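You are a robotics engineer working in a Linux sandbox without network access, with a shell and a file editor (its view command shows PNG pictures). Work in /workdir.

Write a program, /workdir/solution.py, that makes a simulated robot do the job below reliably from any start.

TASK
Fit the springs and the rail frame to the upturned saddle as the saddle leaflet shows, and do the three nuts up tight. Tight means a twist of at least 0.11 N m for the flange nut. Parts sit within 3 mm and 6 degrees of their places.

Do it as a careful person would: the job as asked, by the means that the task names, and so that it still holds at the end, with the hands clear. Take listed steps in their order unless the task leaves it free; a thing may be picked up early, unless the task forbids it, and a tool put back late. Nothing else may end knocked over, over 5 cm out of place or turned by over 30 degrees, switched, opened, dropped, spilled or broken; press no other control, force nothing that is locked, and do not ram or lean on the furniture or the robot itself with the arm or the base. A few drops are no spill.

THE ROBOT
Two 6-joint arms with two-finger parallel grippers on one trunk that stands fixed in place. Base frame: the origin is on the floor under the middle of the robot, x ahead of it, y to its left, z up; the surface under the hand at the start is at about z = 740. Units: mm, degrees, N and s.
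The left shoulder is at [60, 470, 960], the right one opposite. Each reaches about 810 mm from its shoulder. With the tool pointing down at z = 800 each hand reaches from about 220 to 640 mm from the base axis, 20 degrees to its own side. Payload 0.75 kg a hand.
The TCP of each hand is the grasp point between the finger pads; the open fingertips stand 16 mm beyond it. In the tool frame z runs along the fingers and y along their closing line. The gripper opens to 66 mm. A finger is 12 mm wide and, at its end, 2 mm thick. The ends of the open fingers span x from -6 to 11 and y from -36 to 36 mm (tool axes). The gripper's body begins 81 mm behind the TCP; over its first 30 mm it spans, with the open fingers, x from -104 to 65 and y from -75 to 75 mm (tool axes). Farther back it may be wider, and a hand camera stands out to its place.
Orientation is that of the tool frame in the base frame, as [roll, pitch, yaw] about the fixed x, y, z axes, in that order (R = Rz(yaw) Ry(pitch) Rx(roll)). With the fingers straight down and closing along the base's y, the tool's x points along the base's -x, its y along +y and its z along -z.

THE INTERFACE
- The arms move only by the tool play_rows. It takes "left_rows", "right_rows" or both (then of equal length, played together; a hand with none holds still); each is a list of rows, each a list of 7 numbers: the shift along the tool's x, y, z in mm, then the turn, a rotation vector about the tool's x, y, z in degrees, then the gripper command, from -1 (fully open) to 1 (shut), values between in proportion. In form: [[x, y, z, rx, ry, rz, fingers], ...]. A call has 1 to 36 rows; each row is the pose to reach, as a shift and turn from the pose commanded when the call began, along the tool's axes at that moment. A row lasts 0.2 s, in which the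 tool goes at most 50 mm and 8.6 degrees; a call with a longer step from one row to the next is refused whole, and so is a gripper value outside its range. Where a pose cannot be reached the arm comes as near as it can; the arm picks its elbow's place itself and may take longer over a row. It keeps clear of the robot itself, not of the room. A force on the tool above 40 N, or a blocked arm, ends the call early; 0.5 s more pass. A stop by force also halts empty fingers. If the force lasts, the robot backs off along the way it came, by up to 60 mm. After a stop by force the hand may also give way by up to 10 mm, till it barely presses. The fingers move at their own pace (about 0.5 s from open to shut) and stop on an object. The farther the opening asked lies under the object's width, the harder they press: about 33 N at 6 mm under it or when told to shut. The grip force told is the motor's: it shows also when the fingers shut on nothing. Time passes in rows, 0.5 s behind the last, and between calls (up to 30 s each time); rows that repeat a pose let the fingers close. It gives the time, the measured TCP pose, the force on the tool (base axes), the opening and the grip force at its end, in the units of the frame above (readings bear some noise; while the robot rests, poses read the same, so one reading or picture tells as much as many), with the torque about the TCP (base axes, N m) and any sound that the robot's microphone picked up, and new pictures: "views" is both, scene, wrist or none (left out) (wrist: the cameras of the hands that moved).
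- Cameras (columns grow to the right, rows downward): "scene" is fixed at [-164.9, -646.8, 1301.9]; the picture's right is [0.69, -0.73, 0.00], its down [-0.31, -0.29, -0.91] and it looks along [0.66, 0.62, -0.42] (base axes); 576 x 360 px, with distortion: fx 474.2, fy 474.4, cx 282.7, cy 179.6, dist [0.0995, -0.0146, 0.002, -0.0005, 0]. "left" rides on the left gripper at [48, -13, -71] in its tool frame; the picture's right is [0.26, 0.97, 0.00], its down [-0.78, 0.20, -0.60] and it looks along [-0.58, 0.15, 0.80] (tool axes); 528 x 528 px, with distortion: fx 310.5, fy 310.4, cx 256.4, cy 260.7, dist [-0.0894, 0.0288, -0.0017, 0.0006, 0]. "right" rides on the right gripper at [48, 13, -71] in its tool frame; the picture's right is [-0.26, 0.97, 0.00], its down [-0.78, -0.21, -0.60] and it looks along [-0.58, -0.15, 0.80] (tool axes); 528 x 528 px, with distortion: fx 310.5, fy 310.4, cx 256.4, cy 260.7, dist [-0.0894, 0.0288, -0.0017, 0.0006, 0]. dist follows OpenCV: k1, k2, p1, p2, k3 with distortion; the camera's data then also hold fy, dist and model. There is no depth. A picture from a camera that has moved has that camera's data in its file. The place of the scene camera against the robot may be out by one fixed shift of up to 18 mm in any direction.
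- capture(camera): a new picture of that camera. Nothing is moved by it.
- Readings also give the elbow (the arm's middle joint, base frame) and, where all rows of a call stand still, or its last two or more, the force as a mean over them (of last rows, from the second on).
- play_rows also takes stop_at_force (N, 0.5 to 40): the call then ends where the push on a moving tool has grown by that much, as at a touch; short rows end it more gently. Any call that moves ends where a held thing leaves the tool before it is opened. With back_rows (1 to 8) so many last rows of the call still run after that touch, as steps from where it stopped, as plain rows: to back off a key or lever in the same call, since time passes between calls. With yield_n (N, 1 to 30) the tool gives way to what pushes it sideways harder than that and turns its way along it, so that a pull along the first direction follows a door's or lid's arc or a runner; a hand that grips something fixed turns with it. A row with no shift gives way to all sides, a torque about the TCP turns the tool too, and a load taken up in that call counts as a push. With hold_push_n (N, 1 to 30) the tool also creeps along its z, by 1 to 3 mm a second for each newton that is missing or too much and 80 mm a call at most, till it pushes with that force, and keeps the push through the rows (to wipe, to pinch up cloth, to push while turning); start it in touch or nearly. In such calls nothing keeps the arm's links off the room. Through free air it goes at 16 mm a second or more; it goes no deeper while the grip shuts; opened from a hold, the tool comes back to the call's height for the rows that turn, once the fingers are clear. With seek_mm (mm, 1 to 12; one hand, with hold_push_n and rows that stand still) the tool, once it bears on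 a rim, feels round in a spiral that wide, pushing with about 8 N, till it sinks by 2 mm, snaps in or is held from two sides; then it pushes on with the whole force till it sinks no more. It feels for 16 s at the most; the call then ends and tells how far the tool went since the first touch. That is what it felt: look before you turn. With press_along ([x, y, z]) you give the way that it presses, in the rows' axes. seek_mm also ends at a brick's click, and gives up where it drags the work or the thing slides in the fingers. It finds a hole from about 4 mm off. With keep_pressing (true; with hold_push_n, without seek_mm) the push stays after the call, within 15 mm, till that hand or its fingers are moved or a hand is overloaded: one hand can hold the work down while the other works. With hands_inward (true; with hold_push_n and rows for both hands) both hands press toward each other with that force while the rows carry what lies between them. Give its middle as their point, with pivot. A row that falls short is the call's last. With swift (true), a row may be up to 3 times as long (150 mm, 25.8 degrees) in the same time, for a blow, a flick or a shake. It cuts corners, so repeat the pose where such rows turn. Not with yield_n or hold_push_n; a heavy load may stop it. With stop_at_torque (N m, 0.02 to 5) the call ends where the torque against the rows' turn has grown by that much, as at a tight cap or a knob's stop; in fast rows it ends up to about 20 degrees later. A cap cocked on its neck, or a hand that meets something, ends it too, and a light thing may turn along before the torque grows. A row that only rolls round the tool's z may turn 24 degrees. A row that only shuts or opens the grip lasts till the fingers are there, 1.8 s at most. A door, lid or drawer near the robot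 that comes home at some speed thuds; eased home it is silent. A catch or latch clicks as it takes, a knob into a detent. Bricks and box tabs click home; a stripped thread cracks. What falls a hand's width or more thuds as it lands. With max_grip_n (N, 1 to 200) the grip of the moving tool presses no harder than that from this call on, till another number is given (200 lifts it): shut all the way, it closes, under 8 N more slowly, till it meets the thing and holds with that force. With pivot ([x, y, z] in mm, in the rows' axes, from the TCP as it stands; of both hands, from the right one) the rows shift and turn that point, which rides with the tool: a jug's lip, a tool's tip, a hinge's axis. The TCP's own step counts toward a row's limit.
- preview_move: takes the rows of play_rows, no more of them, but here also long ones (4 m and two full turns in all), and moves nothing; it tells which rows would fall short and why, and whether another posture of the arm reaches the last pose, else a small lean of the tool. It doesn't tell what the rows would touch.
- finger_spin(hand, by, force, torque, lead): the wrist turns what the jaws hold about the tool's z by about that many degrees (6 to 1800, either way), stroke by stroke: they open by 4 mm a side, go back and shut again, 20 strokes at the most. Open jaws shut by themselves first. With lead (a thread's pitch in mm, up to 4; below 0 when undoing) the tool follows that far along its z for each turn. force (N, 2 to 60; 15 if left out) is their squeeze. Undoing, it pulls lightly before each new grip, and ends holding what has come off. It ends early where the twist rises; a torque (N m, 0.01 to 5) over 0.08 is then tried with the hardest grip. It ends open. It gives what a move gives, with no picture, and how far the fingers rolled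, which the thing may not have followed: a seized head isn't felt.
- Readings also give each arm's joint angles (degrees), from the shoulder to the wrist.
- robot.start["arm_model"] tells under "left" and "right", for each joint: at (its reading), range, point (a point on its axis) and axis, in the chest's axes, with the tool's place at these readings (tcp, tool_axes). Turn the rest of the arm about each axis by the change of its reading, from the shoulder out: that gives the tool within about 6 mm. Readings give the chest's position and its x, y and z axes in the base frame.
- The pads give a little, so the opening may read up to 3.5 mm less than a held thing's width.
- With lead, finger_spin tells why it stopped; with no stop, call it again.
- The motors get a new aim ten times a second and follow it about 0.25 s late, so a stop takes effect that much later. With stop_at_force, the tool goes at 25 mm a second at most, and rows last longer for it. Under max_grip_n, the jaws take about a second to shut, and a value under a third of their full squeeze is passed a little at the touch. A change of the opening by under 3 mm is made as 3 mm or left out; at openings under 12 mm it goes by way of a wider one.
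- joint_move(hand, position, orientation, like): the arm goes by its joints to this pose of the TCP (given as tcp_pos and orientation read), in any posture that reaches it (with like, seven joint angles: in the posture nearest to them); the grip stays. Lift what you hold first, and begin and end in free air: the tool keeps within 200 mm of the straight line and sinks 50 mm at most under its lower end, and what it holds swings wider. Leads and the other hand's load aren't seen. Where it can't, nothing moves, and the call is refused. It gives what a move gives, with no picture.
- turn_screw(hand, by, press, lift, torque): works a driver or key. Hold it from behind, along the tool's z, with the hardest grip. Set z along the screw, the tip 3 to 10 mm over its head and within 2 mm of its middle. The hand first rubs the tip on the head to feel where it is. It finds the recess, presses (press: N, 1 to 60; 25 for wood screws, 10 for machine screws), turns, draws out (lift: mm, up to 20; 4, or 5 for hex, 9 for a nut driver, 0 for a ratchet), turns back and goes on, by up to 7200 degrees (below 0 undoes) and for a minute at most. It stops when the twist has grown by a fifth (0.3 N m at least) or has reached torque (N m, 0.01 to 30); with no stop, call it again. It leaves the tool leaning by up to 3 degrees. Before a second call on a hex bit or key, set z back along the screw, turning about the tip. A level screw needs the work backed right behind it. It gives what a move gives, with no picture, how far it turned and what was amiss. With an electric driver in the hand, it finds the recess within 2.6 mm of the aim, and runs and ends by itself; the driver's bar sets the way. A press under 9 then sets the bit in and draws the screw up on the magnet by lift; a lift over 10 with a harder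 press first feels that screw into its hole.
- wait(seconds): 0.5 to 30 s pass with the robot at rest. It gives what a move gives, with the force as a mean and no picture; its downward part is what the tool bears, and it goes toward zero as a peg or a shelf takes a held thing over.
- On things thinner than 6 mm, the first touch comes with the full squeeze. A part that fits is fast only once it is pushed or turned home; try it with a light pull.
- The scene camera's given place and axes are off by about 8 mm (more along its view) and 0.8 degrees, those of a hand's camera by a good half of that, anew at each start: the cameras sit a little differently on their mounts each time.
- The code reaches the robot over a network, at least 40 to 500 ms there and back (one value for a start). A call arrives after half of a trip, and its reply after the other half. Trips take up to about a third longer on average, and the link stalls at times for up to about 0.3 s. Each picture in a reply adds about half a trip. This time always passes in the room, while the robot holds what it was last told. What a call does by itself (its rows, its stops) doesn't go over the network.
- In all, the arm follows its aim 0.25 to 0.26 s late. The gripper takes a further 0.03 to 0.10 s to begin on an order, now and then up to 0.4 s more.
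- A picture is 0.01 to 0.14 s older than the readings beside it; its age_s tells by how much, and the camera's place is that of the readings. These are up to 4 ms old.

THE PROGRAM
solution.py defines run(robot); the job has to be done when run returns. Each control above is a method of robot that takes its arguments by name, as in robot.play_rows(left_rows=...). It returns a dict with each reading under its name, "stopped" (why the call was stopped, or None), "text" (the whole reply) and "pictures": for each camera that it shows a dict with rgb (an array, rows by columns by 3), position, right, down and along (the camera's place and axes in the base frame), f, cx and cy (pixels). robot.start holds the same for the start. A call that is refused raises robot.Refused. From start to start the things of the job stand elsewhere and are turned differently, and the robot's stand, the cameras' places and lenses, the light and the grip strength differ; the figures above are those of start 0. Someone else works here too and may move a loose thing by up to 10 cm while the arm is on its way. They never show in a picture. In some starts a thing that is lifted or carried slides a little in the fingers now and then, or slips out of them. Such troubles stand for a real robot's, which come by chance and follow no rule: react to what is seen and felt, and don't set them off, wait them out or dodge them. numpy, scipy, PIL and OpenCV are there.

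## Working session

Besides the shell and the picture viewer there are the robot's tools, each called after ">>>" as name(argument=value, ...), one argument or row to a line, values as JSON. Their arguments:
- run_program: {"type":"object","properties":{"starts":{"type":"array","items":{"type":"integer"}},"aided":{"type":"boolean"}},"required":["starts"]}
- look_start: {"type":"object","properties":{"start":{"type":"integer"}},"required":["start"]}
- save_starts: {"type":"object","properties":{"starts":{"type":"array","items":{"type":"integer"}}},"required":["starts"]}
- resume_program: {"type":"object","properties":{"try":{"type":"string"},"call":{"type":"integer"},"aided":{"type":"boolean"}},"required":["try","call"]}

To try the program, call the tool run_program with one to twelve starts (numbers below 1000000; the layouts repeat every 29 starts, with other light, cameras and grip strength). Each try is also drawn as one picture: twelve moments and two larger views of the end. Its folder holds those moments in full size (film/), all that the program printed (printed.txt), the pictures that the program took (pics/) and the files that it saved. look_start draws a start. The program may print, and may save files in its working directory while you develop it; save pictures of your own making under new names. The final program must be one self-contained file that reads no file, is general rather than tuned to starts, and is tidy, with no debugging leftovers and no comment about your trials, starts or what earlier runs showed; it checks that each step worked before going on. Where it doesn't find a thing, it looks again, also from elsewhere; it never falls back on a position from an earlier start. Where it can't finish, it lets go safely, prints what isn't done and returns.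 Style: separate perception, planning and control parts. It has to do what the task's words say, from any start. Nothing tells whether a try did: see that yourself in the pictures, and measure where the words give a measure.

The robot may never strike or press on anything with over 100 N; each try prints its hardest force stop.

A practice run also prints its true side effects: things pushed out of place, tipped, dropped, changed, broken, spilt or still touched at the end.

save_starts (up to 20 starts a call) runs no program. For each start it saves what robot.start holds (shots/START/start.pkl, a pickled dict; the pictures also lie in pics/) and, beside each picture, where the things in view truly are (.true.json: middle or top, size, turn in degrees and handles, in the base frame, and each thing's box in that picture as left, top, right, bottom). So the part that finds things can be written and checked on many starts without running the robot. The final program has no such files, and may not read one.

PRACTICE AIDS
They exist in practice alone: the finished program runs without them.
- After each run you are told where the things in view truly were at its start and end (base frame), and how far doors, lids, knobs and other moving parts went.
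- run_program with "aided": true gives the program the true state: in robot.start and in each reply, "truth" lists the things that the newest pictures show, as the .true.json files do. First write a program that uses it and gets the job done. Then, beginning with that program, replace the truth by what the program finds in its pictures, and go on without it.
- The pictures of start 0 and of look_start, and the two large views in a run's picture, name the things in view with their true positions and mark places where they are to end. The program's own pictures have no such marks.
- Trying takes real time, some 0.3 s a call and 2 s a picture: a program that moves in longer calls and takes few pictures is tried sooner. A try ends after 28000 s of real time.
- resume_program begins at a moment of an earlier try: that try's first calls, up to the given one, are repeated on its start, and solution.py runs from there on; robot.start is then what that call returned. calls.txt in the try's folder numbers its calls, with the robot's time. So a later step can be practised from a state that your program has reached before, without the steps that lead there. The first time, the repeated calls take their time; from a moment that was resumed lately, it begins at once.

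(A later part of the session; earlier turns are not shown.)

```bash
cd /workdir && cat src/50_kinematics.py; grep -n "def fit_mount" -B40 -A45 src/*.py | cut -d- -f3- | cut -c1-150
```

```text
# ======================================================================================
# The arm as a linkage, and how far it truly is from where its motors read
# ======================================================================================


def spin(axis, angle):
    cos, sin = np.cos(np.radians(angle)), np.sin(np.radians(angle))
    a, b = (axis + 1) % 3, (axis + 2) % 3
    matrix = np.zeros(np.shape(angle) + (3, 3))
    matrix[..., axis, axis] = 1
    matrix[..., a, a], matrix[..., a, b], matrix[..., b, a], matrix[..., b, b] = cos, -sin, sin, cos
    return matrix


def read_pose(reply, side):
    angles = Rotation.from_euler("xyz", reply[side + "_orientation"], degrees=True)
    return pose(reply[side + "_tcp_pos"], angles.as_matrix())


class Linkage:
    """Joints: waist, shoulder, elbow, forearm roll, wrist pitch and tool roll; all zero is stretched out."""

    AXES, LISTED = (2, 1, 1, 0, 1, 0), [0, 1, 3, 4, 5, 6]
    TOOL = np.array([[0, 0, 1], [0, 1, 0], [-1, 0, 0]], float)

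    def __init__(self, start, side):
        model = start["arm_model"][side]
        chest = pose(start["chest position"], np.array(start["chest axes"], float).T)
        points, tcp = carry(chest, model["point"])[self.LISTED], carry(chest, model["tcp"])
        self.shoulder = points[1]
        upper, fore, hand = (length(a - b) for a, b in ((points[2], points[1]), (points[4], points[2]),
                                                        (tcp, points[4])))
        self.links = (0.0, upper, fore, 0.0, hand, 0.0)
        joints = self.solve(read_pose(start, side))
        axes = np.array(model["axis"], float)[self.LISTED] @ chest[:3, :3].T
        signs = np.sign(np.sum(axes * self.chain(joints)[2], 1))
        travel = np.array(model["range"], float)[self.LISTED] - np.array(model["at"])[self.LISTED, None]
        self.low, self.high = np.sort(joints[:, None] + signs[:, None] * travel, 1).T

    def chain(self, joints):
        """The tool's pose, and a point and the direction of each joint's axis."""
        rotation, place, points, axes = np.eye(3), self.shoulder, [], []
        for axis, angle, link in zip(self.AXES, joints, self.links):
            points.append(place)
            axes.append(rotation[:, axis])
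            rotation = rotation @ spin(axis, angle)
            place = place + link * rotation[:, 0]
        return pose(place, rotation @ self.TOOL), np.array(points), np.array(axes)

    def tool(self, joints):
        return self.chain(joints)[0]

    def solve(self, tools):
        """The joints for a pose or a stack of poses; beyond reach the elbow is straight."""
        _, upper, fore, _, hand, _ = self.links
        x, y, z = (tools[..., :3, 3] - hand * tools[..., :3, 2] - self.shoulder).T
        elbow = np.arccos(np.clip((x * x + y * y + z * z - upper ** 2 - fore ** 2) / (2 * upper * fore), -1, 1))
        lift = np.arctan2(z, np.hypot(x, y)) + np.arctan2(fore * np.sin(elbow), upper + fore * np.cos(elbow))
        waist, shoulder, elbow = np.degrees([np.arctan2(y, x), -lift, elbow])
        rest = spin(1, -shoulder - elbow) @ spin(2, -waist) @ tools[..., :3, :3] @ self.TOOL.T
        wrist = np.degrees([np.arctan2(rest[..., 1, 0], -rest[..., 2, 0]), np.arccos(np.clip(rest[..., 0, 0], -1, 1)),
                            np.arctan2(rest[..., 0, 1], rest[..., 0, 2])])
        return np.array([waist, shoulder, elbow, *wrist]).T


class ArmErrors:
    """A Kalman filter from motor readings to the camera's true pose on the board.

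    Its states: each joint's fixed offset, each joint's wandering offset, a twist of the arm's base
    and a twist of the camera's mount.
    """

    OFFSET, WANDER, BASE, MOUNT = (slice(6 * k, 6 * k + 6) for k in range(4))
    OFFSET_SIGMA = np.array([1.5, 1.0, 1.0, 3.0, 2.5, 3.0])
    WANDER_SIGMA = np.array([0.12, 0.15, 0.2, 0.3, 0.3, 0.3])
    BASE_SIGMA = np.array([15.0, 15.0, 3.0, 0.1, 0.1, 2.0])
    MOUNT_SIGMA = np.array([3.0, 3.0, 3.0, 0.4, 0.4, 0.4])
    PICTURE_SIGMA = np.array([0.05, 0.05, 0.05, 0.02, 0.02, 0.02])

    def __init__(self, linkage, mount, base):
        self.linkage, self.mount, self.base = linkage, mount, base
        self.offset, self.wander = np.zeros(6), np.zeros(6)
        self.covariance = np.diag(np.r_[self.OFFSET_SIGMA, self.WANDER_SIGMA, self.BASE_SIGMA, self.MOUNT_SIGMA] ** 2)

    def camera(self, joints):
        return self.base @ self.linkage.tool(joints + self.offset + self.wander) @ self.mount

    def joints_for(self, camera):
        return self.linkage.solve(inverse(self.base) @ camera @ inverse(self.mount)) - self.offset - self.wander

    def moved(self, change):
        """A move makes the wandering offsets less sure; what they were is kept for the short run."""
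        way = length(change[:3]) + 0.3 * length(change[3:])
        kept = np.exp(-way / 60 - 0.02 - 0.04 * np.minimum(np.abs(change) / 0.3, 1))
        self.wander = self.wander * kept
        fade = np.ones(24)
        fade[self.WANDER] = kept
        self.covariance *= np.outer(fade, fade)
        self.covariance[self.WANDER, self.WANDER] += np.diag((1 - kept ** 2) * self.WANDER_SIGMA ** 2)

    def doubting_base(self, shift, angle):
        """A copy that allows for a board that has been pushed."""
        errors = copy.copy(self)
        errors.covariance = self.covariance.copy()
        errors.covariance[self.BASE, self.BASE] += np.diag([shift, shift, 0, 0, 0, angle]) ** 2
        return errors

    def _slopes(self, joints):
        tool, points, axes = self.linkage.chain(joints + self.offset + self.wander)
        tool, points, axes = self.base @ tool, carry(self.base, points), axes @ self.base[:3, :3].T
        eye = carry(tool, self.mount[:3, 3])
        by_joint = np.c_[np.radians(np.cross(axes, eye - points)), axes].T
        by_base = np.eye(6)
        by_base[:3, 3:] = np.radians(np.cross(np.eye(3), eye)).T
        return np.c_[by_joint, by_joint, by_base, np.kron(np.eye(2), tool[:3, :3])]

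    def spread(self, joints):
        slopes = self._slopes(joints)
        return np.linalg.cholesky(slopes @ self.covariance @ slopes.T + np.diag(self.PICTURE_SIGMA ** 2))

    def learn(self, joints, fit):
        prior = (fit.spread @ fit.spread.T)[:6, :6]
        gain = self.covariance @ self._slopes(joints).T @ np.linalg.inv(prior)
        step = gain @ (fit.spread @ fit.steps)[:6]
        self.covariance = self.covariance - gain @ (prior - fit.covariance[:6, :6]) @ gain.T
        self.offset, self.wander = self.offset + step[self.OFFSET], self.wander + step[self.WANDER]
        self.base = nudged(np.eye(4), step[self.BASE]) @ self.base
        self.mount = nudged(self.mount, step[self.MOUNT])
        rest = twist_between(self.camera(joints), fit.pose)
        self.base = shifted(self.base, rest[:3])


        self.pieces = [np.array(list(itertools.product(*spans)), float) for spans in self.BLOCKS]
        self.pieces.append(np.array(camera, float) * (1, sign, 1))
        self.hulls = [Hull(corners) for corners in self.pieces]
        self.corners = np.concatenate(self.pieces)


HANDS = {"left": Hand(-1), "right": Hand(1)}


def finger_frames(opening):
    """Maps from the tool's frame to each finger's."""
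    return [(np.array([1, side, 1]), np.array([0, opening / 2, 0])) for side in (1, -1)]


def free_of_fingers(picture, mount, opening):
    """Where the picture is not covered by the fingers."""
    columns, rows = picture.size // 4
    grid = np.stack(np.meshgrid(np.arange(columns), np.arange(rows)), -1).reshape(-1, 2) * 4 + 1.5
    rays = picture.rays(grid) @ picture.pose[:3, :3] @ mount[:3, :3].T
    hidden = np.zeros(len(rays), bool)
    for mirror, shift in finger_frames(opening):
        for hull in FINGER_HULLS:
            hidden |= hull.hides(mount[:3, 3] * mirror - shift, rays * mirror, 0.6)
    mask = cv2.resize(hidden.reshape(rows, columns).astype(np.uint8), tuple(picture.size), interpolation=cv2.INTER_NEAREST)
    return cv2.dilate(mask, np.ones((9, 9))) == 0


def finger_edges(picture, mount, opening):
    picture = copy.copy(picture)
    picture.pose, outlines = mount, []
    for mirror, shift in finger_frames(opening):
        ridges = (FINGER_RIDGES + shift) * mirror
        for start, end in ridges:
            line = along(start, end, 1.2)
            outlines.append(grazing(line, unit(end - start), line - ridges.mean((0, 1)), picture.eye, 0))
    points, normals = (np.concatenate(column) for column in zip(*outlines))
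    keep = picture.framed(picture.project(points))
    return Edges(picture, points[keep], normals[keep], np.full(keep.sum(), IRON))


src/40_kit.py:309:def fit_mount(side, views):
    """The camera's pose in the tool's frame, from pictures of the open fingers (with their openings).

    The fingers have creases that pass for their outline, but only the outline has the light scene beyond it.
    """
    def sight(mount):
        outlines = [finger_edges(picture, mount, opening) for picture, opening in views]
        return [(edges, -edges.slopes(mount[:3, 3])) for edges in outlines]

    def contrast(mount):
        return np.mean([edges.brightness(3) - edges.brightness(-3) for edges, _ in sight(mount)])

    spread = np.diag([3, 3, 3, 0.3, 0.3, 0.3])
    return max((Fit(sight, [MOUNTS[side] @ pose(depth * Z_AXIS)], spread).pose for depth in range(-18, 19, 6)), key=contrast)
```

```bash
cd /workdir && grep "fit(_find_in_hand)" runs/049_start276/trace.txt | cut -c1-150 | head -14; sed -n 232,268p src/40_kit.py; cat dev/t_mount4.py; cat src/30_picture.py
```

```text
    fit(_find_in_hand) #21 share 0.17 n 112 d [0.1 -0.2 0.3 0.9 -0.3 -0.0] at [-97.6 189.7 38.1] tilt [0.2 -1.0]
    fit(_find_in_hand) #21 share 0.30 n 114 d [2.0 3.2 4.0 3.5 -2.0 -1.1] at [-95.8 193.1 41.9] tilt [-1.6 -3.5]
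    fit(_find_in_hand) #23 share 0.22 n 110 d [-0.1 0.2 0.3 0.2 -0.3 -0.0] at [33.3 78.6 118.4] tilt [-0.5 0.3]
    fit(_find_in_hand) #23 share 0.35 n 112 d [-4.1 -0.2 4.2 1.1 3.4 -1.7] at [29.3 78.2 122.3] tilt [3.2 -0.6]
    fit(_find_in_hand) #24 share 0.24 n 110 d [0.2 0.2 0.2 0.1 0.3 -0.0] at [34.5 79.3 118.9] tilt [-0.1 0.3]
    fit(_find_in_hand) #24 share 0.36 n 112 d [-3.9 0.0 4.1 0.9 4.1 -1.8] at [30.4 79.0 122.9] tilt [3.6 -0.5]
    fit(_find_in_hand) #25 share 0.20 n 110 d [-0.1 0.1 0.3 0.2 -0.7 0.0] at [35.2 78.1 120.9] tilt [-1.4 0.4]
    fit(_find_in_hand) #25 share 0.34 n 111 d [-3.8 0.0 3.8 0.8 3.2 -1.5] at [31.5 78.1 124.4] tilt [2.5 -0.2]
    fit(_find_in_hand) #26 share 0.20 n 110 d [0.1 0.2 0.3 0.4 -0.1 0.0] at [36.5 78.9 118.9] tilt [-1.1 -0.0]
    fit(_find_in_hand) #26 share 0.33 n 112 d [-3.8 0.1 3.8 0.7 3.0 -1.3] at [32.6 78.8 122.4] tilt [1.9 -0.3]
    fit(_find_in_hand) #27 share 0.21 n 110 d [-0.2 0.1 0.4 0.2 -0.3 -0.0] at [36.1 78.6 113.6] tilt [-1.1 -0.1]
    fit(_find_in_hand) #27 share 0.35 n 111 d [-3.8 0.1 3.8 0.9 3.6 -1.7] at [32.5 78.6 117.0] tilt [2.8 -0.8]
    fit(_find_in_hand) #29 share 0.23 n 110 d [-0.4 -0.0 0.4 0.2 -0.6 -0.0] at [36.4 79.2 116.2] tilt [-0.5 -0.3]
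    fit(_find_in_hand) #29 share 0.33 n 112 d [-4.1 -0.3 4.0 1.6 3.3 -2.0] at [32.7 79.0 119.9] tilt [3.3 -1.7]

def leaflet_steps():
    """The parts in the order in which the leaflet puts them on."""
    rear = (1, 0)
    return ([Step(LOWER_CUP, stud, PLATE_TOP, drop=4.8) for stud in rear]
            + [Step(LARGE_SPRING, stud, 26.3, collar=6.0) for stud in rear]
            + [Step(UPPER_CUP, stud, 80.2) for stud in rear]
            + [Step(NOSE_SPRING, 2, 22.7, collar=7.3), Step(FRAME, 0, 89.2), Step(BRACE, 0, 92.2)]
            + [Step(NUT, stud, STUD_TIPS[stud, 2] - NUT_SLIDES) for stud in (*rear, 2)])


# ======================================================================================
# The hand, in the tool's frame
# ======================================================================================

FULL_OPENING = 66.0
FINGERTIP = np.array([4.7, 0.0, 15.7])      # midway between the ends of the two fingers
MOUNTS = {"left": pose((48.2, -12.8, -71), turn((-31.16, -23.98, 72.43))),
          "right": pose((48.2, 12.8, -71), turn((-25.68, -33.36, 100.79)))}
FINGER_CORNERS = [np.array(corners, float) for corners in (      # y counts from the finger's tip outward
    [(10.2, 0.2, 15.7), (-0.8, 0.1, 15.6), (10, 3, 15.7), (-0.8, 3, 15.6),
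     (-26, 7, -53), (22, 5.5, -42), (20.5, 26, -40), (-24, 28, -53)],
    [(x, y, z) for y in (5.5, 23.5)
     for x, z in ((22, -40), (27.5, -44), (29.5, -49), (28, -55), (21, -59), (21, -70), (-26, -70), (-26, -53))])]
FINGER_HULLS = [Hull(corners) for corners in FINGER_CORNERS]
FINGER_RIDGES = np.array([[(9.1, 0.23, 15.72), (0.3, 0.13, 15.6)], [(-1.2, 0.24, 14.4), (-19.8, 5.39, -37.2)],
                          [(9.6, 3.75, 12.6), (16.4, 17.67, -20.5)]])


class Hand:
    """The gripper's body as convex pieces. Its camera stands to one side, `sign` along y."""

    BLOCKS = (((-26, 26), (-75, 75), (-79, -100)), ((-28, 20), (-23, 23), (-100, -140)),
              ((-36, 36), (-36, 36), (-140, -220)), ((-105, -30), (-27, 27), (-90, -138)))

    def __init__(self, sign):
        camera = list(itertools.product((46, 65), (6, 23), (-69, -88))) + [(22, 9, -86), (22, 2, -86), (22, 5, -94)]
from t_mount2 import *
rows=[]
for d in sorted(glob.glob('/workdir/runs/02[2357]_start*')):
    r=d.split('/')[-1].replace('start','')
    for side in ('left','right'):
        V=views_of(r,side); M=MOUNTS[side]; t=time.time(); ms=[fit_mount(side,V[:k]) for k in (1,3,6)]; t=time.time()-t
        old=[e for e in getlog(r) if e['kind']=='see' and e['side']==side][-1]['mount']
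        ds=[length((m-ms[-1])[:3,3]) for m in ms[:2]+[old]]; rows.append(ds)
        if max(ds)>0.8: print(r,side,f(ds),f((inverse(M)@ms[-1])[:3,3]))
print(np.mean(rows,0),t)
class Body:
    """Solids that move as one. Its pose is None while its place is unknown."""

    def __init__(self, solids, where=None):
        self.solids, self.pose = solids, where
        self.sharp = solids[0].look != COIL     # whether its outline is fine enough to steer by

    def outline(self, eye):
        local = carry(inverse(self.pose), eye)
        pieces = [solid.outline(local) for solid in self.solids]
        looks = np.repeat([solid.look for solid in self.solids], [len(points) for points, _ in pieces])
        points, normals = (np.concatenate(column) for column in zip(*pieces))
        return carry(self.pose, points), normals @ self.pose[:3, :3].T, looks

    def strikes(self, eye, rays):
        local, turned = carry(inverse(self.pose), eye), rays @ self.pose[:3, :3]
        return [(solid.look, solid.strike(local, turned)) for solid in self.solids]

    def surface(self):
        points, radii = (np.concatenate(column) for column in zip(*(solid.surface() for solid in self.solids)))
        return carry(self.pose, points), radii

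    def at(self, where):
        return Body(self.solids, where)


# ======================================================================================
# Perception: pictures, their edges, and poses fitted to the edges
# ======================================================================================


class Picture:
    """A hand camera's picture. Its pose (x right, y down, z along the view) is set from outside."""

    def __init__(self, data):
        self.size = np.array(np.shape(data["rgb"])[1::-1])
        self.focal = np.array([data["f"], data.get("fy", data["f"])], float)
        self.centre = np.array([data["cx"], data["cy"]], float)
        self.dist = np.array(data.get("dist", np.zeros(5)), float)
        self.pose = np.eye(4)
        self.free = np.ones(self.size[::-1], bool)      # where the fingers are not
        self.wood, self.evidence = 0.4, {}              # the warmth of the board in it; layers made from that
        red, green, blue = cv2.split(cv2.GaussianBlur(np.asarray(data["rgb"], np.float32), (0, 0), 0.6))
        self.bright, self.blue = (red + green) / 2 + 12, blue + 12
        self.yellow = 2.1 * np.log(green + 12) - 1.1 * np.log(red + 12) - np.log(self.blue)     # high on brass, not on leather

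    @property
    def eye(self):
        return self.pose[:3, 3]

    @cached_property
    def warm(self):
        """High on brass, middling on wood and leather, low on iron and steel, in light and shade alike."""
        return np.log(self.bright / self.blue)

    def coil_layers(self, width):
        """With gaps of that many pixels closed: the warmth, and the depth of the fine pattern."""
        brush = cv2.getStructuringElement(cv2.MORPH_ELLIPSE, (int(width) | 1,) * 2)
        level = np.log(self.bright + 12)
        pattern = cv2.morphologyEx(level, cv2.MORPH_CLOSE, brush) - cv2.morphologyEx(level, cv2.MORPH_OPEN, brush)
        return cv2.morphologyEx(self.warm, cv2.MORPH_OPEN, brush), pattern

    def project(self, points):
        """Pixels of points; points that are not well ahead of the lens land far outside."""
        local = (np.asarray(points, float) - self.eye) @ self.pose[:3, :3]
        depth = np.maximum(local[..., 2], 1e-3)
        x, y = local[..., 0] / depth, local[..., 1] / depth
        r2 = x * x + y * y
        ahead = r2 < 2.6
        x, y, r2 = np.where(ahead, x, 0), np.where(ahead, y, 0), np.where(ahead, r2, 0)
        k1, k2, p1, p2, k3 = self.dist
        gain = 1 + r2 * (k1 + r2 * (k2 + r2 * k3))
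        bent = np.stack([x * gain + 2 * p1 * x * y + p2 * (r2 + 2 * x * x),
                         y * gain + 2 * p2 * x * y + p1 * (r2 + 2 * y * y)], -1)
        return np.where(ahead[..., None], bent * self.focal + self.centre, -1e4)

    def rays(self, pixels):
        matrix = np.array([[self.focal[0], 0, self.centre[0]], [0, self.focal[1], self.centre[1]], [0, 0, 1]])
        flat = cv2.undistortPointsIter(np.asarray(pixels, float).reshape(-1, 1, 2), matrix, self.dist,
                                       None, None, (cv2.TERM_CRITERIA_COUNT, 12, 0)).reshape(-1, 2)
        return unit(np.c_[flat, np.ones(len(flat))]) @ self.pose[:3, :3].T

    def framed(self, pixels, border=4):
        return np.all((pixels >= border) & (pixels < self.size - 1 - border), -1)

    def shows(self, pixels):
        column, row = np.moveaxis(np.clip(np.rint(pixels), 0, self.size - 1).astype(int), -1, 0)
        return self.framed(pixels) & self.free[row, column]

    @staticmethod
    def sample(layer, pixels):
        pixels = pixels.astype(np.float32)
        return cv2.remap(layer, pixels[..., 0], pixels[..., 1], cv2.INTER_LINEAR, borderMode=cv2.BORDER_REPLICATE)

    def edge_strength(self, pixels, looks, grain):
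        """Along each row of pixels (half a grain apart, going outward): how much it looks like that edge."""
        def slope(layer, relative):
            values = self.sample(layer, pixels)
            return (values[:, 2:] - values[:, :-2]) / (cv2.blur(values, (21, 1))[:, 1:-1] + 8 if relative else 1)

        def soft(layer):
            return cv2.GaussianBlur(layer, (0, 0), 0.7 * grain)

        rise = coil = wire = slope(self.bright, True)
        warming = rise - slope(self.blue, True)
        contrast = 0.3 * np.abs(rise)
        if np.any((looks == COIL) | (looks == WIRE)):
            warmth, pattern = self.coil_layers(np.clip(7 * grain, 7, 25))
            coil = 1.5 * slope(soft(warmth), False) - 0.4 * slope(soft(pattern), False)
            shine = np.log(self.sample(soft(self.blue), pixels) + 20)
            wire = 0.5 * (shine - cv2.blur(shine, (15, 1)))[:, 1:-1]
        return np.choose(looks[:, None], [rise, -rise, warming + 0.4 * rise + 0.5 * contrast,
                                          1.3 * warming + contrast * np.clip(1 + 40 * warming, 0, 1),
                                          -1.3 * warming + contrast * np.clip(1 - 40 * warming, 0, 1),
                                          coil, wire, rise, np.abs(rise)])


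class Edges:
    """Outline points in one picture, each with the edges found across it."""

    CANDIDATES, FAINTEST, CLEAR = 3, 0.02, 0.07

    def __init__(self, picture, points, normals, looks, owners=None):
        self.picture, self.points, self.normals, self.looks, self.owners = picture, points, normals, looks, owners
        self.pixels = picture.project(points)
        across = (picture.project(points + 0.05 * normals) - self.pixels) / 0.05
        scale, rough = np.maximum(np.linalg.norm(across, axis=1), 1e-3), (looks == COIL) | (looks == WIRE)
        self.grain = max(1.0, 0.9 * np.median(scale[rough])) if rough.any() else 1.0    # springs have no fine outline
        self.scale = scale / np.where(rough, self.grain, 1.0)
        self.across = across / self.scale[:, None]

    def search(self, reach):
        """The offsets of the strongest edges within reach (pixels), and the trust in each."""
        if not len(self.points):
            return np.zeros((2, 0, self.CANDIDATES))
        steps = np.arange(-2 * reach - 8, 2 * reach + 9) / 2
        strength = self.picture.edge_strength(self.pixels[:, None] + steps[:, None] * self.across[:, None],
                                              self.looks, self.grain)
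        strength = cv2.GaussianBlur(strength, (5, 1), 1.0)[:, 6:-6]
        before, here, after = strength[:, :-2], strength[:, 1:-1], strength[:, 2:]
        peaks = np.where((here >= before) & (here > after) & (here > self.FAINTEST), here, 0)
        places = steps[8:-8] + 0.25 * (after - before) / np.maximum(2 * here - before - after, 1e-9)
        best = np.argsort(-peaks, axis=1)[:, :self.CANDIDATES]
        strengths = np.take_along_axis(peaks, best, 1)
        trust = np.minimum(strengths / self.CLEAR, 1) * np.sqrt(strengths / np.maximum(strengths[:, :1], 1e-6))
        return np.where(strengths > 0, np.take_along_axis(places, best, 1), 1e3), trust

    def brightness(self, offset):
        """The mean brightness that many pixels outside the outline."""
        return self.picture.sample(self.picture.bright, (self.pixels + offset * self.across)[None]).mean()

    def slopes(self, centre):
        """Pixels that the outline moves per mm of shift and per degree of turn about centre."""
        return self.scale[:, None] * np.c_[self.normals, np.radians(np.cross(self.points - centre, self.normals))]


def clear_edges(picture, bodies, others):
    """The bodies' outlines where they are in the picture, unhidden and not inside their own body."""
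    outlines = [body.outline(picture.eye) for body in bodies]
    owners = np.repeat(np.arange(len(bodies)), [len(outline[0]) for outline in outlines])
    points, normals, looks = (np.concatenate(column) for column in zip(*outlines))
    keep = np.flatnonzero(picture.shows(picture.project(points)))
    depth = np.linalg.norm(points[keep] - picture.eye, axis=1)
    beside = points[keep] + normals[keep] * (0.7 + 2.0 * depth / picture.focal[0])[:, None]
    rays, clear = unit(beside - picture.eye), np.ones(len(keep), bool)
    for index, body in enumerate(list(bodies) + list(others)):
        for look, struck in body.strikes(picture.eye, rays):
            alike = (looks[keep] == look) & (look != LIGHT) & ((owners[keep] == index) | (look == COIL))
            behind = (struck > depth - 0.5) | ((looks[keep] >= WIRE) & (owners[keep] == index))
            clear &= behind & ~(alike & np.isfinite(struck))
    against_room = (rays[:, 2] > -0.25) & (looks[keep] < COIL)      # the room may be of any colour
    looks[keep[against_room]] = CREASE
    keep = keep[clear]
    return Edges(picture, points[keep], normals[keep], looks[keep], owners[keep])


class Fit:
    """The poses near `starts` whose outlines lie best on edges.

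    sight(*poses) gives pairs of Edges and their slopes; the columns of `spread` are one-sigma twists.
    share: the part of the outline that lies on an edge; count: its points; covariance: of the twists.
    """

    GUESSES, POINT_WEIGHT = 500, 0.7

    def __init__(self, sight, starts, spread):
        self.sight, self.starts, self.spread = sight, starts, spread
        self.steps, self.information = np.zeros(spread.shape[1]), np.eye(spread.shape[1])
        self.share, self.count = 0.0, 0
        reach = self._look(None)
        if reach > 5:
            self._search(reach)
            self._look(5)
        for tolerances in ((3.0, 2.0, 1.5), (1.2, 1.0, 1.0)):
            if self.count:
                self.steps = self._descend(self.steps, tolerances)
                self._look(4)
        if self.count:
            self.steps = self._descend(self.steps, (1.0, 1.0))
            self.share = float(np.mean(self._match(self.steps[None], 1.5)[1]))
        self.pose = self.poses[0]
        self.covariance = spread @ np.linalg.inv(self.information) @ spread.T
        self.support = self.share * self.count

    @property
    def poses(self):
        return [nudged(start, twist) for start, twist in zip(self.starts, (self.spread @ self.steps).reshape(-1, 6))]

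    def _look(self, reach):
        self.origin = self.steps
        views = self.sight(*self.poses)
        self.slopes = np.concatenate([slopes for _, slopes in views]) @ self.spread
        self.count = len(self.slopes)
        if not self.count:
            return 0
        reach = reach or int(np.clip(2.5 * np.percentile(np.linalg.norm(self.slopes, axis=1), 85) + 1, 4, 40))
        self.offsets, self.trust = np.concatenate([edges.search(reach) for edges, _ in views], 1)
        return reach

    def _match(self, steps, tolerance, every=1):
        misses = self.offsets[::every] - ((steps - self.origin) @ self.slopes[::every].T)[..., None]
        weights = self.trust[::every] / (1 + (misses / tolerance) ** 2) ** 2
        best = np.argmax(weights, -1)[..., None]
        return np.take_along_axis(misses, best, -1)[..., 0], np.take_along_axis(weights, best, -1)[..., 0]

    def _descend(self, steps, tolerances):
        for tolerance in tolerances:
            misses, weights = (row[0] for row in self._match(steps[None], tolerance))
            weights = weights * self.POINT_WEIGHT / tolerance ** 2
            self.information = np.eye(len(steps)) + self.slopes.T @ (self.slopes * weights[:, None])
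            steps = steps + np.linalg.solve(self.information, self.slopes.T @ (weights * misses) - steps)
        return steps

    def _search(self, reach):
        guesses = np.random.default_rng(0).normal(0, 1.15, (self.GUESSES, len(self.steps)))
        guesses[0] = 0
        wide = 1.5 + reach / 6
        scores = self._match(guesses, wide, 1 + self.count // 250)[1].sum(1)
        tolerances = np.geomspace(wide, 1.5, 7)
        ends = np.array([self._descend(guess, tolerances) for guess in guesses[np.argsort(-scores)[:8]]])
        self.steps = ends[np.argmax(self._match(ends, 2.0)[1].sum(1) - 0.5 * np.sum(ends ** 2, 1))]


def fit_body(body, pictures, others, spread):
    def sight(where):
        views = [clear_edges(picture, [body.at(where)], others) for picture in pictures]
        return [(edges, edges.slopes(where[:3, 3])) for edges in views]

    return Fit(sight, [body.pose], spread)
```

```bash
cd /workdir && ls && ls src dev && cmp solution.py old/solution_048.py && echo same && wc -l src/*.py solution.py
```

```text
dev
old
pics
runs
shots
solution.py
src
start0
tmp
dev:
__pycache__
base.py
build.sh
click.py
cuptest.py
curve.py
curve2.py
curvetest.py
dev_solution.py
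draw.py
drops.py
droptest.py
err.py
fingerfit.py
geo.py
geofit.py
hooks.py
kin.py
load.py
nutsheet.py
nuttest.py
off.py
ov.py
peek.py
picsheet.py
plot.py
sfm.py
sheet.py
short.py
slidetest.py
springtest.py
t.sh
t_board.py
t_cmp.py
t_col.py
t_cup.py
t_cup2.py
t_detect.py
t_disc.py
t_disc2.py
t_disc3.py
t_disc4.py
t_disc5.py
t_fall.py
t_fing.py
t_frame.py
t_fric.py
t_fric2.py
t_fric3.py
t_fric4.py
t_gate.py
t_hand.py
t_hold.py
t_hold2.py
t_hold3.py
t_lay.py
t_lay2.py
t_leaf.py
t_mount2.py
t_mount3.py
t_mount4.py
t_mounts.py
t_nut.py
t_nutmodel.py
t_nuts.py
t_ortho.py
t_pick.py
t_plan.py
t_reach.py
t_refit.py
t_ring.py
t_ring2.py
t_ring3.py
t_ring4.py
t_ring5.py
t_ring6.py
t_ring7.py
t_seat.py
t_seat2.py
t_seat3.py
t_slide.py
t_slide2.py
t_slide3.py
t_slips.py
t_sp.py
t_spg.py
t_spig.py
t_spring.py
t_thread.py
t_tight.py
t_tip.py
t_z.py
t_zoomfit.py
tiptest.py
travel.py
unused.py
verify.py
zv.py

src:
10_geometry.py
20_solids.py
30_picture.py
40_kit.py
50_kinematics.py
60_scene.py
70_planning.py
80_arm.py
85_handling.py
87_nuts.py
90_job.py
same
   110 src/10_geometry.py
   217 src/20_solids.py
   251 src/30_picture.py
   324 src/40_kit.py
   132 src/50_kinematics.py
   380 src/60_scene.py
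   378 src/70_planning.py
   266 src/80_arm.py
   202 src/85_handling.py
   147 src/87_nuts.py
   272 src/90_job.py
  2679 solution.py
  5358 total
```

```bash
cd /workdir && sed -n 1,480p src/40_kit.py
```

```text
# ======================================================================================
# The kit. Places are in the board's frame: its origin is the middle of its top, y runs
# from the saddle's nose to its rear
# ======================================================================================

TABLE_Z, BOARD_THICKNESS = 740.0, 9.0
BOARD_HALF = np.array([150.0, 370.0])
TABLE_CORNER = np.array([-205.0, 430.0])
STAND_FRONT, STAND_TOP = 175.0, 825.0       # of the robot's own stand, in the base frame
SADDLE_ON_BOARD = flat_pose(-25, 4, 0)
STUD_TIPS = np.array([(-60, 76, 112.2), (60, 76, 112.2), (0, -94.1, 82.0)])     # in the saddle's frame
HOLLOW_FLOOR, PLATE_TOP = 19.6, 23.2
PLATE = mirrored([(0, 67.9), (60.1, 49.9), (82, 55.8), (86.1, 82), (66, 104), (0, 113.9)])
RIM = [(0, -126.5), (11, -123.5), (18.2, -115), (21, -102), (22.4, -81), (25.2, -59), (31.2, -35.4), (43.1, -10),
       (57, 7.3), (78.4, 28.4), (92, 48), (97.2, 66.5), (94.1, 88), (80, 107.8), (59.6, 118.8), (34.3, 124.9),
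       (0, 127.3)]
FRAME_ON_POSTS = flat_pose(-40, -241, 35.5)
FRAME_EYES = np.array([(-60, 76, 0), (60, 76, 0), (0, -94.1, -26.6)])
TUBE = np.array([0, -7.1, 25.1])
FRAME_LYING = pose((0, 0, 14.5), turn(9.5 * X_AXIS))
LEAN = 14.5     # of a large spring that stands with one side on the board and the other on the table
NUT_FLATS, NUT_LEAD = 13.0, 1.25
NUT_SLIDES, NUT_SEATS = 7.3, 15.4       # how far below a stud's tip a nut meets the thread, and its seat


def saddle_body():
    solids = [Skirt(RIM, 28.1, 2.5), Prism(PLATE, 21.2, PLATE_TOP, IRON),
              Prism(box(-15, 15, -114.1, -72.2), 21.5, 22.7, IRON), Disc(0, -94.1, 7, 23, 30, STEEL, edges=())]
    solids += [Disc(x, y, 2.65, 24.2, 24.7, BRASS) for x, y in mirrored([(0, 103.8), (28, 99.8), (10, -110.1)])]
    solids += [Disc(x, y, 4, 30, z - 18, STEEL, edges=()) for x, y, z in STUD_TIPS]
    solids += [Disc(x, y, 4, z - 18, z, STEEL, rounding=0.8, edges=("top", "flank")) for x, y, z in STUD_TIPS]
    return Body(solids, SADDLE_ON_BOARD)


def board_body():
    x, y = BOARD_HALF
    solids = [Prism(box(-x, x, -y, y), -BOARD_THICKNESS, 0, LIGHT, edges=("top",), step=5)]
    solids += [Disc(x - 25, y + 5, 7.3, 0, 24.5, LIGHT, rounding=1.0, edges=("top",))
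               for x, y in mirrored([(108.5, 57), (61.8, 130), (38.6, -59.3), (0, -139.8)])]
    solids += [Disc(x, y, 8, 0, z, DARK, edges=("flank",)) for x, y, z in carry(FRAME_ON_POSTS, FRAME_EYES)]
    return Body(solids, np.eye(4))


def surroundings():
    """Points and radii of what is not drawn: the low seats of the parts, the leaflet and what lies beyond it."""
    def patch(xs, ys, z, radius):
        return [(x, y, z, radius) for x in xs for y in ys]

    seats = patch((-95, -20), (190, 330), 6, 11) + patch((56, 63, 70, 77, 84), (253, 317), 6, 4)
    seats += patch((75,), (-177, -239, -301), 6, 7)
    leaflet = [(176 + 0.53 * z, y, z - 9, 10) for z in range(0, 300, 12) for y in range(-490, -59, 14)]
    beyond = patch(range(200, 300, 14), range(-40, 410, 14), 45, 10) + patch(range(90, 300, 14), range(-560, -499, 14), 30, 10)
    return np.array(seats + leaflet + beyond, float)


def floor_map():
    """The height of the table, the board and the saddle's inside, mm by mm."""
    heights = np.full(2 * FLOOR_HALF, -200.0)
    x, y = BOARD_HALF
    for corners, z in ((box(TABLE_CORNER[0] - 8, FLOOR_HALF[0], -FLOOR_HALF[1], TABLE_CORNER[1] + 8), -BOARD_THICKNESS),
                       (box(-x, x, -y, y), 0.0), (mirrored(RIM) + SADDLE_ON_BOARD[:2, 3], HOLLOW_FLOOR),
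                       (PLATE + SADDLE_ON_BOARD[:2, 3], PLATE_TOP)):
        cv2.fillPoly(heights, [np.rint(corners + FLOOR_HALF).astype(np.int32)[:, ::-1]], z)
    return heights


FLOOR_HALF = np.array([450, 750])
FLOOR = floor_map()


def floor_height(points):
    cells = np.clip(np.rint(points[..., :2] + FLOOR_HALF).astype(int), 0, 2 * FLOOR_HALF - 1)
    return FLOOR[cells[..., 0], cells[..., 1]]


def on_floor(point):
    return np.r_[point[:2], max(floor_height(point), -BOARD_THICKNESS)]


def frame_solids():
    bends = np.array([(56.5, 63.6, 1.2), (46.4, 47.3, 2.8), (21.1, 23.7, 2.7), (21.1, -36.4, 2.2),
                      (9.6, -67.4, -23.8), (3.5, -87.7, -22.6)])
    solids = [Rod(a * (side, 1, 1), b * (side, 1, 1), 3.0, IRON) for side in (-1, 1) for a, b in zip(bends, bends[1:])]
    solids += [Disc(x, y, radius, z, z + 3, IRON, bore=5.5, rounding=0.5, edges=("rim", "bore"))
               for (x, y, z), radius in zip(FRAME_EYES, (11.1, 11.1, 13.1))]
    solids += [Prism(box(x, x + 10.5, -18.7, 4.1), -2, 12.4, STEEL, rounding=1.0) for x in (-24.2, 13.7)]
    return solids + [Disc(0, TUBE[1], 14.4, -4, TUBE[2], STEEL, bore=11.3, rounding=0.4, edges=("top",))]


def hexagon(flats):
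    return circle(6)[:, :2] * flats / np.sqrt(3)


def ring_probes(radius, heights, count=10):
    return np.concatenate([circle(count) * radius + z * Z_AXIS for z in heights])


class Kind:
    """A sort of part. Its own frame has z up, as it is fitted.

    period: the yaw after which it looks the same (0: round); evidence: the picture layer that shows it;
    inside and outside: points where that layer should and should not show something.
    """

    def __init__(self, name, solids, period, evidence, inside, outside, least_score=0.45, least_share=0.5):
        self.name, self.solids, self.period = name, solids, period
        self.least_score, self.least_share = least_score, least_share
        self.evidence, self.inside, self.outside = evidence, np.array(inside, float), np.array(outside, float)
        points, radii = Body(solids, np.eye(4)).surface()
        self.height = float(np.max(points[:, 2] + radii))
        self.radius = float(np.max(np.linalg.norm(points[:, :2], axis=1) + radii))


def cup_kind(name, spigot_up):
    flange, spigot = (0, 3) if spigot_up else (6, 0)
    solids = [Disc(0, 0, 21, flange, flange + 3, IRON, bore=4.5),
              Disc(0, 0, 12.8, spigot, spigot + 6, IRON, bore=4.5),
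              Ring(0, 0, 21, flange, flange + 3, CREASE, side=1), Ring(0, 0, 4.5, 0, 9, HOLE, side=-1, step=1.0)]
    solids += [Ring(0, 0, 12.7, 0, 9, CREASE, side=1)] if spigot_up else []
    return Kind(name, solids, 0, "plain grey", np.r_[ring_probes(17, [4]), ring_probes(10, [6], 5)], ring_probes(27, [4]))


def spring_kind(name, radius, height):
    """Its outline is a little inside its true size, because the chrome mirrors the wood at its edges."""
    levels = np.linspace(4, height - 2, 4)
    solids = [Disc(0, 0, radius - 0.4, 1.7, height + 0.2, COIL, bore=radius - 4.5, rounding=2.0, edges=("rim", "flank")),
              Ring(0, 0, radius - 2.5, 1, height - 1, WIRE)]
    kind = Kind(name, solids, 0, "coil", ring_probes(radius - 3, levels, 8), ring_probes(radius + 7, levels, 8), 0.25, 0.3)
    kind.radius, kind.height = radius, height
    return kind


def brace_kind():
    solids = [Disc(x, 0, 10.8, 0, 4, STEEL, bore=5.0, rounding=0.4, edges=("top",)) for x in (-60, 60)]
    solids.append(Prism(box(-53, 53, -8, 8), 0, 4, STEEL, rounding=0.4, edges=("top",)))
    line = np.linspace(-50, 50, 9)
    return Kind("cross brace", solids, 180, "plain grey",
                [(x, y, 4) for x in line for y in (-4, 4)] + [(x, y, 4) for x in (-61, 61) for y in (-8, 8)],
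                [(x, y, 3) for x in line for y in (-14, 14)] + [(x, y, 3) for x in (-77, 77) for y in (-3, 0, 3)])


def frame_kind():
    solids = frame_solids()
    rails = np.concatenate([solid.line[2::5] for solid in solids if isinstance(solid, Rod)])
    eyes = np.concatenate([eye + circle(4) * 8.5 for eye in FRAME_EYES])
    beside = np.r_[rails + 10 * X_AXIS, rails - 10 * X_AXIS]
    beside = beside[np.linalg.norm(beside[:, None, :2] - np.r_[rails, [TUBE]][:, :2], axis=2).min(1) > 8]
    return Kind("rail frame", solids, 360, "grey", np.r_[rails, eyes, [(-19, -7, 12), (19, -7, 12)]], beside, 0.15)


LOWER_CUP, UPPER_CUP = cup_kind("lower spring cup", True), cup_kind("upper spring cup", False)
LARGE_SPRING, NOSE_SPRING = spring_kind("large spring", 19.8, 60), spring_kind("nose spring", 11.8, 40.5)
FRAME, BRACE = frame_kind(), brace_kind()
NUT = Kind("flange nut", [Disc(0, 0, 9, 0, 2, BRASS, bore=4, step=1.0),
                          Prism(hexagon(NUT_FLATS), 2, 11, BRASS, rounding=0.3, step=1.0)],
           60, "brass", ring_probes(5, [3, 9], 6), ring_probes(15, [6]))


EYES = {BRACE: [(-60, 0, 0), (60, 0, 0)],        # with how much later than the others each meets its stud
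        FRAME: np.c_[FRAME_EYES[:, :2], FRAME_EYES[:, 2] + STUD_TIPS[0, 2] - STUD_TIPS[:, 2]]}
SEATS = {LOWER_CUP: [(-95, 190, 8), (-20, 190, 8)], UPPER_CUP: [(-95, 330, 4), (-20, 330, 4)], BRACE: [(70, 285, 9)],
         NUT: [(75, -177, 8), (75, -239, 8), (75, -301, 8)], FRAME: [tuple(FRAME_ON_POSTS[:3, 3])]}


def support_height(kind, point):
    """The height at which a part of that kind rests there: on its seat, the board or the table."""
    seats = [z for x, y, z in SEATS.get(kind, ()) if length(point[:2] - (x, y)) < 5]
    return seats[0] if seats else float(floor_height(point))


def tilted(kind, middle, tilt, yaw):
    """The pose of a part with its middle at a point, tilted about a level axis that has that yaw."""
    return flat_pose(*middle, yaw) @ pose(rotation=turn(tilt * X_AXIS)) @ pose(-kind.height / 2 * Z_AXIS)


class Part(Body):
    STANDING_SPRING_SHARE = 0.43    # of its outline; a spring on its side can pass for a standing one up to this

    def __init__(self, kind, where):
        super().__init__(kind.solids, where)
        self.kind, self.place = kind, None      # place: its pose in the saddle's frame, once it is fitted

    @property
    def middle(self):
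        return carry(self.pose, self.kind.height / 2 * Z_AXIS)

    @property
    def top(self):
        return carry(self.pose, self.kind.height * Z_AXIS)

    @property
    def lying(self):
        return abs(self.pose[2, 2]) < 0.7

    @property
    def upright(self):
        """Whether it lies the right way up; a spring always does."""
        return self.pose[2, 2] > 0.7 or not self.sharp

    @property
    def least_share(self):
        """Of its outline that has to be seen; less where iron lies on iron."""
        if not self.sharp and not self.lying:
            return self.STANDING_SPRING_SHARE
        return self.kind.least_share - 0.1 * (self.solids[0].look == IRON and floor_height(self.middle) == PLATE_TOP)

    @property
    def seated(self):
        """Whether it lies as the kit was laid out."""
        return self.pose[2, 2] > 0.99 and any(length(self.pose[:3, 3] - seat) < 5 for seat in SEATS.get(self.kind, ()))

    def like_poses(self):
        """The poses that it may be taken to have: a spring is the same end for end."""
        flipped = self.pose @ pose((0, 0, self.kind.height), turn(180 * Y_AXIS))
        return [self.pose, flipped] if self.lying and not self.sharp else [self.pose]


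class Step:
    """A part and its place in the saddle's frame.

    gates: the heights over that place at which it has to pass over something, the highest first;
    drop: the height at which it is let go.
    """

    def __init__(self, kind, stud, z, collar=None, drop=0.0):
        x, y, tip = STUD_TIPS[stud]
        self.kind, self.drop, self.tried = kind, drop, False
        self.place = pose({FRAME: (0, 0, z), BRACE: (0, y, z)}.get(kind, (x, y, z)))
        self.gates = [tip - z] + ([collar] if collar else [])
        self.name = kind.name if kind.period > 60 else f"{kind.name} on the {('near', 'far', 'nose')[stud]} stud"


def leaflet_steps():
    """The parts in the order in which the leaflet puts them on."""
    rear = (1, 0)
    return ([Step(LOWER_CUP, stud, PLATE_TOP, drop=4.8) for stud in rear]
            + [Step(LARGE_SPRING, stud, 26.3, collar=6.0) for stud in rear]
            + [Step(UPPER_CUP, stud, 80.2) for stud in rear]
            + [Step(NOSE_SPRING, 2, 22.7, collar=7.3), Step(FRAME, 0, 89.2), Step(BRACE, 0, 92.2)]
            + [Step(NUT, stud, STUD_TIPS[stud, 2] - NUT_SLIDES) for stud in (*rear, 2)])


# ======================================================================================
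# The hand, in the tool's frame
# ======================================================================================

FULL_OPENING = 66.0
FINGERTIP = np.array([4.7, 0.0, 15.7])      # midway between the ends of the two fingers
MOUNTS = {"left": pose((48.2, -12.8, -71), turn((-31.16, -23.98, 72.43))),
          "right": pose((48.2, 12.8, -71), turn((-25.68, -33.36, 100.79)))}
FINGER_CORNERS = [np.array(corners, float) for corners in (      # y counts from the finger's tip outward
    [(10.2, 0.2, 15.7), (-0.8, 0.1, 15.6), (10, 3, 15.7), (-0.8, 3, 15.6),
     (-26, 7, -53), (22, 5.5, -42), (20.5, 26, -40), (-24, 28, -53)],
    [(x, y, z) for y in (5.5, 23.5)
     for x, z in ((22, -40), (27.5, -44), (29.5, -49), (28, -55), (21, -59), (21, -70), (-26, -70), (-26, -53))])]
FINGER_HULLS = [Hull(corners) for corners in FINGER_CORNERS]
FINGER_RIDGES = np.array([[(9.1, 0.23, 15.72), (0.3, 0.13, 15.6)], [(-1.2, 0.24, 14.4), (-19.8, 5.39, -37.2)],
                          [(9.6, 3.75, 12.6), (16.4, 17.67, -20.5)]])


class Hand:
    """The gripper's body as convex pieces. Its camera stands to one side, `sign` along y."""

    BLOCKS = (((-26, 26), (-75, 75), (-79, -100)), ((-28, 20), (-23, 23), (-100, -140)),
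              ((-36, 36), (-36, 36), (-140, -220)), ((-105, -30), (-27, 27), (-90, -138)))

    def __init__(self, sign):
        camera = list(itertools.product((46, 65), (6, 23), (-69, -88))) + [(22, 9, -86), (22, 2, -86), (22, 5, -94)]
        self.pieces = [np.array(list(itertools.product(*spans)), float) for spans in self.BLOCKS]
        self.pieces.append(np.array(camera, float) * (1, sign, 1))
        self.hulls = [Hull(corners) for corners in self.pieces]
        self.corners = np.concatenate(self.pieces)


HANDS = {"left": Hand(-1), "right": Hand(1)}


def finger_frames(opening):
    """Maps from the tool's frame to each finger's."""
    return [(np.array([1, side, 1]), np.array([0, opening / 2, 0])) for side in (1, -1)]


def free_of_fingers(picture, mount, opening):
    """Where the picture is not covered by the fingers."""
    columns, rows = picture.size // 4
    grid = np.stack(np.meshgrid(np.arange(columns), np.arange(rows)), -1).reshape(-1, 2) * 4 + 1.5
    rays = picture.rays(grid) @ picture.pose[:3, :3] @ mount[:3, :3].T
    hidden = np.zeros(len(rays), bool)
    for mirror, shift in finger_frames(opening):
        for hull in FINGER_HULLS:
            hidden |= hull.hides(mount[:3, 3] * mirror - shift, rays * mirror, 0.6)
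    mask = cv2.resize(hidden.reshape(rows, columns).astype(np.uint8), tuple(picture.size), interpolation=cv2.INTER_NEAREST)
    return cv2.dilate(mask, np.ones((9, 9))) == 0


def finger_edges(picture, mount, opening):
    picture = copy.copy(picture)
    picture.pose, outlines = mount, []
    for mirror, shift in finger_frames(opening):
        ridges = (FINGER_RIDGES + shift) * mirror
        for start, end in ridges:
            line = along(start, end, 1.2)
            outlines.append(grazing(line, unit(end - start), line - ridges.mean((0, 1)), picture.eye, 0))
    points, normals = (np.concatenate(column) for column in zip(*outlines))
    keep = picture.framed(picture.project(points))
    return Edges(picture, points[keep], normals[keep], np.full(keep.sum(), IRON))


def fit_mount(side, views):
    """The camera's pose in the tool's frame, from pictures of the open fingers (with their openings).

    The fingers have creases that pass for their outline, but only the outline has the light scene beyond it.
    """
    def sight(mount):
        outlines = [finger_edges(picture, mount, opening) for picture, opening in views]
        return [(edges, -edges.slopes(mount[:3, 3])) for edges in outlines]

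    def contrast(mount):
        return np.mean([edges.brightness(3) - edges.brightness(-3) for edges, _ in sight(mount)])

    spread = np.diag([3, 3, 3, 0.3, 0.3, 0.3])
    return max((Fit(sight, [MOUNTS[side] @ pose(depth * Z_AXIS)], spread).pose for depth in range(-18, 19, 6)), key=contrast)
```

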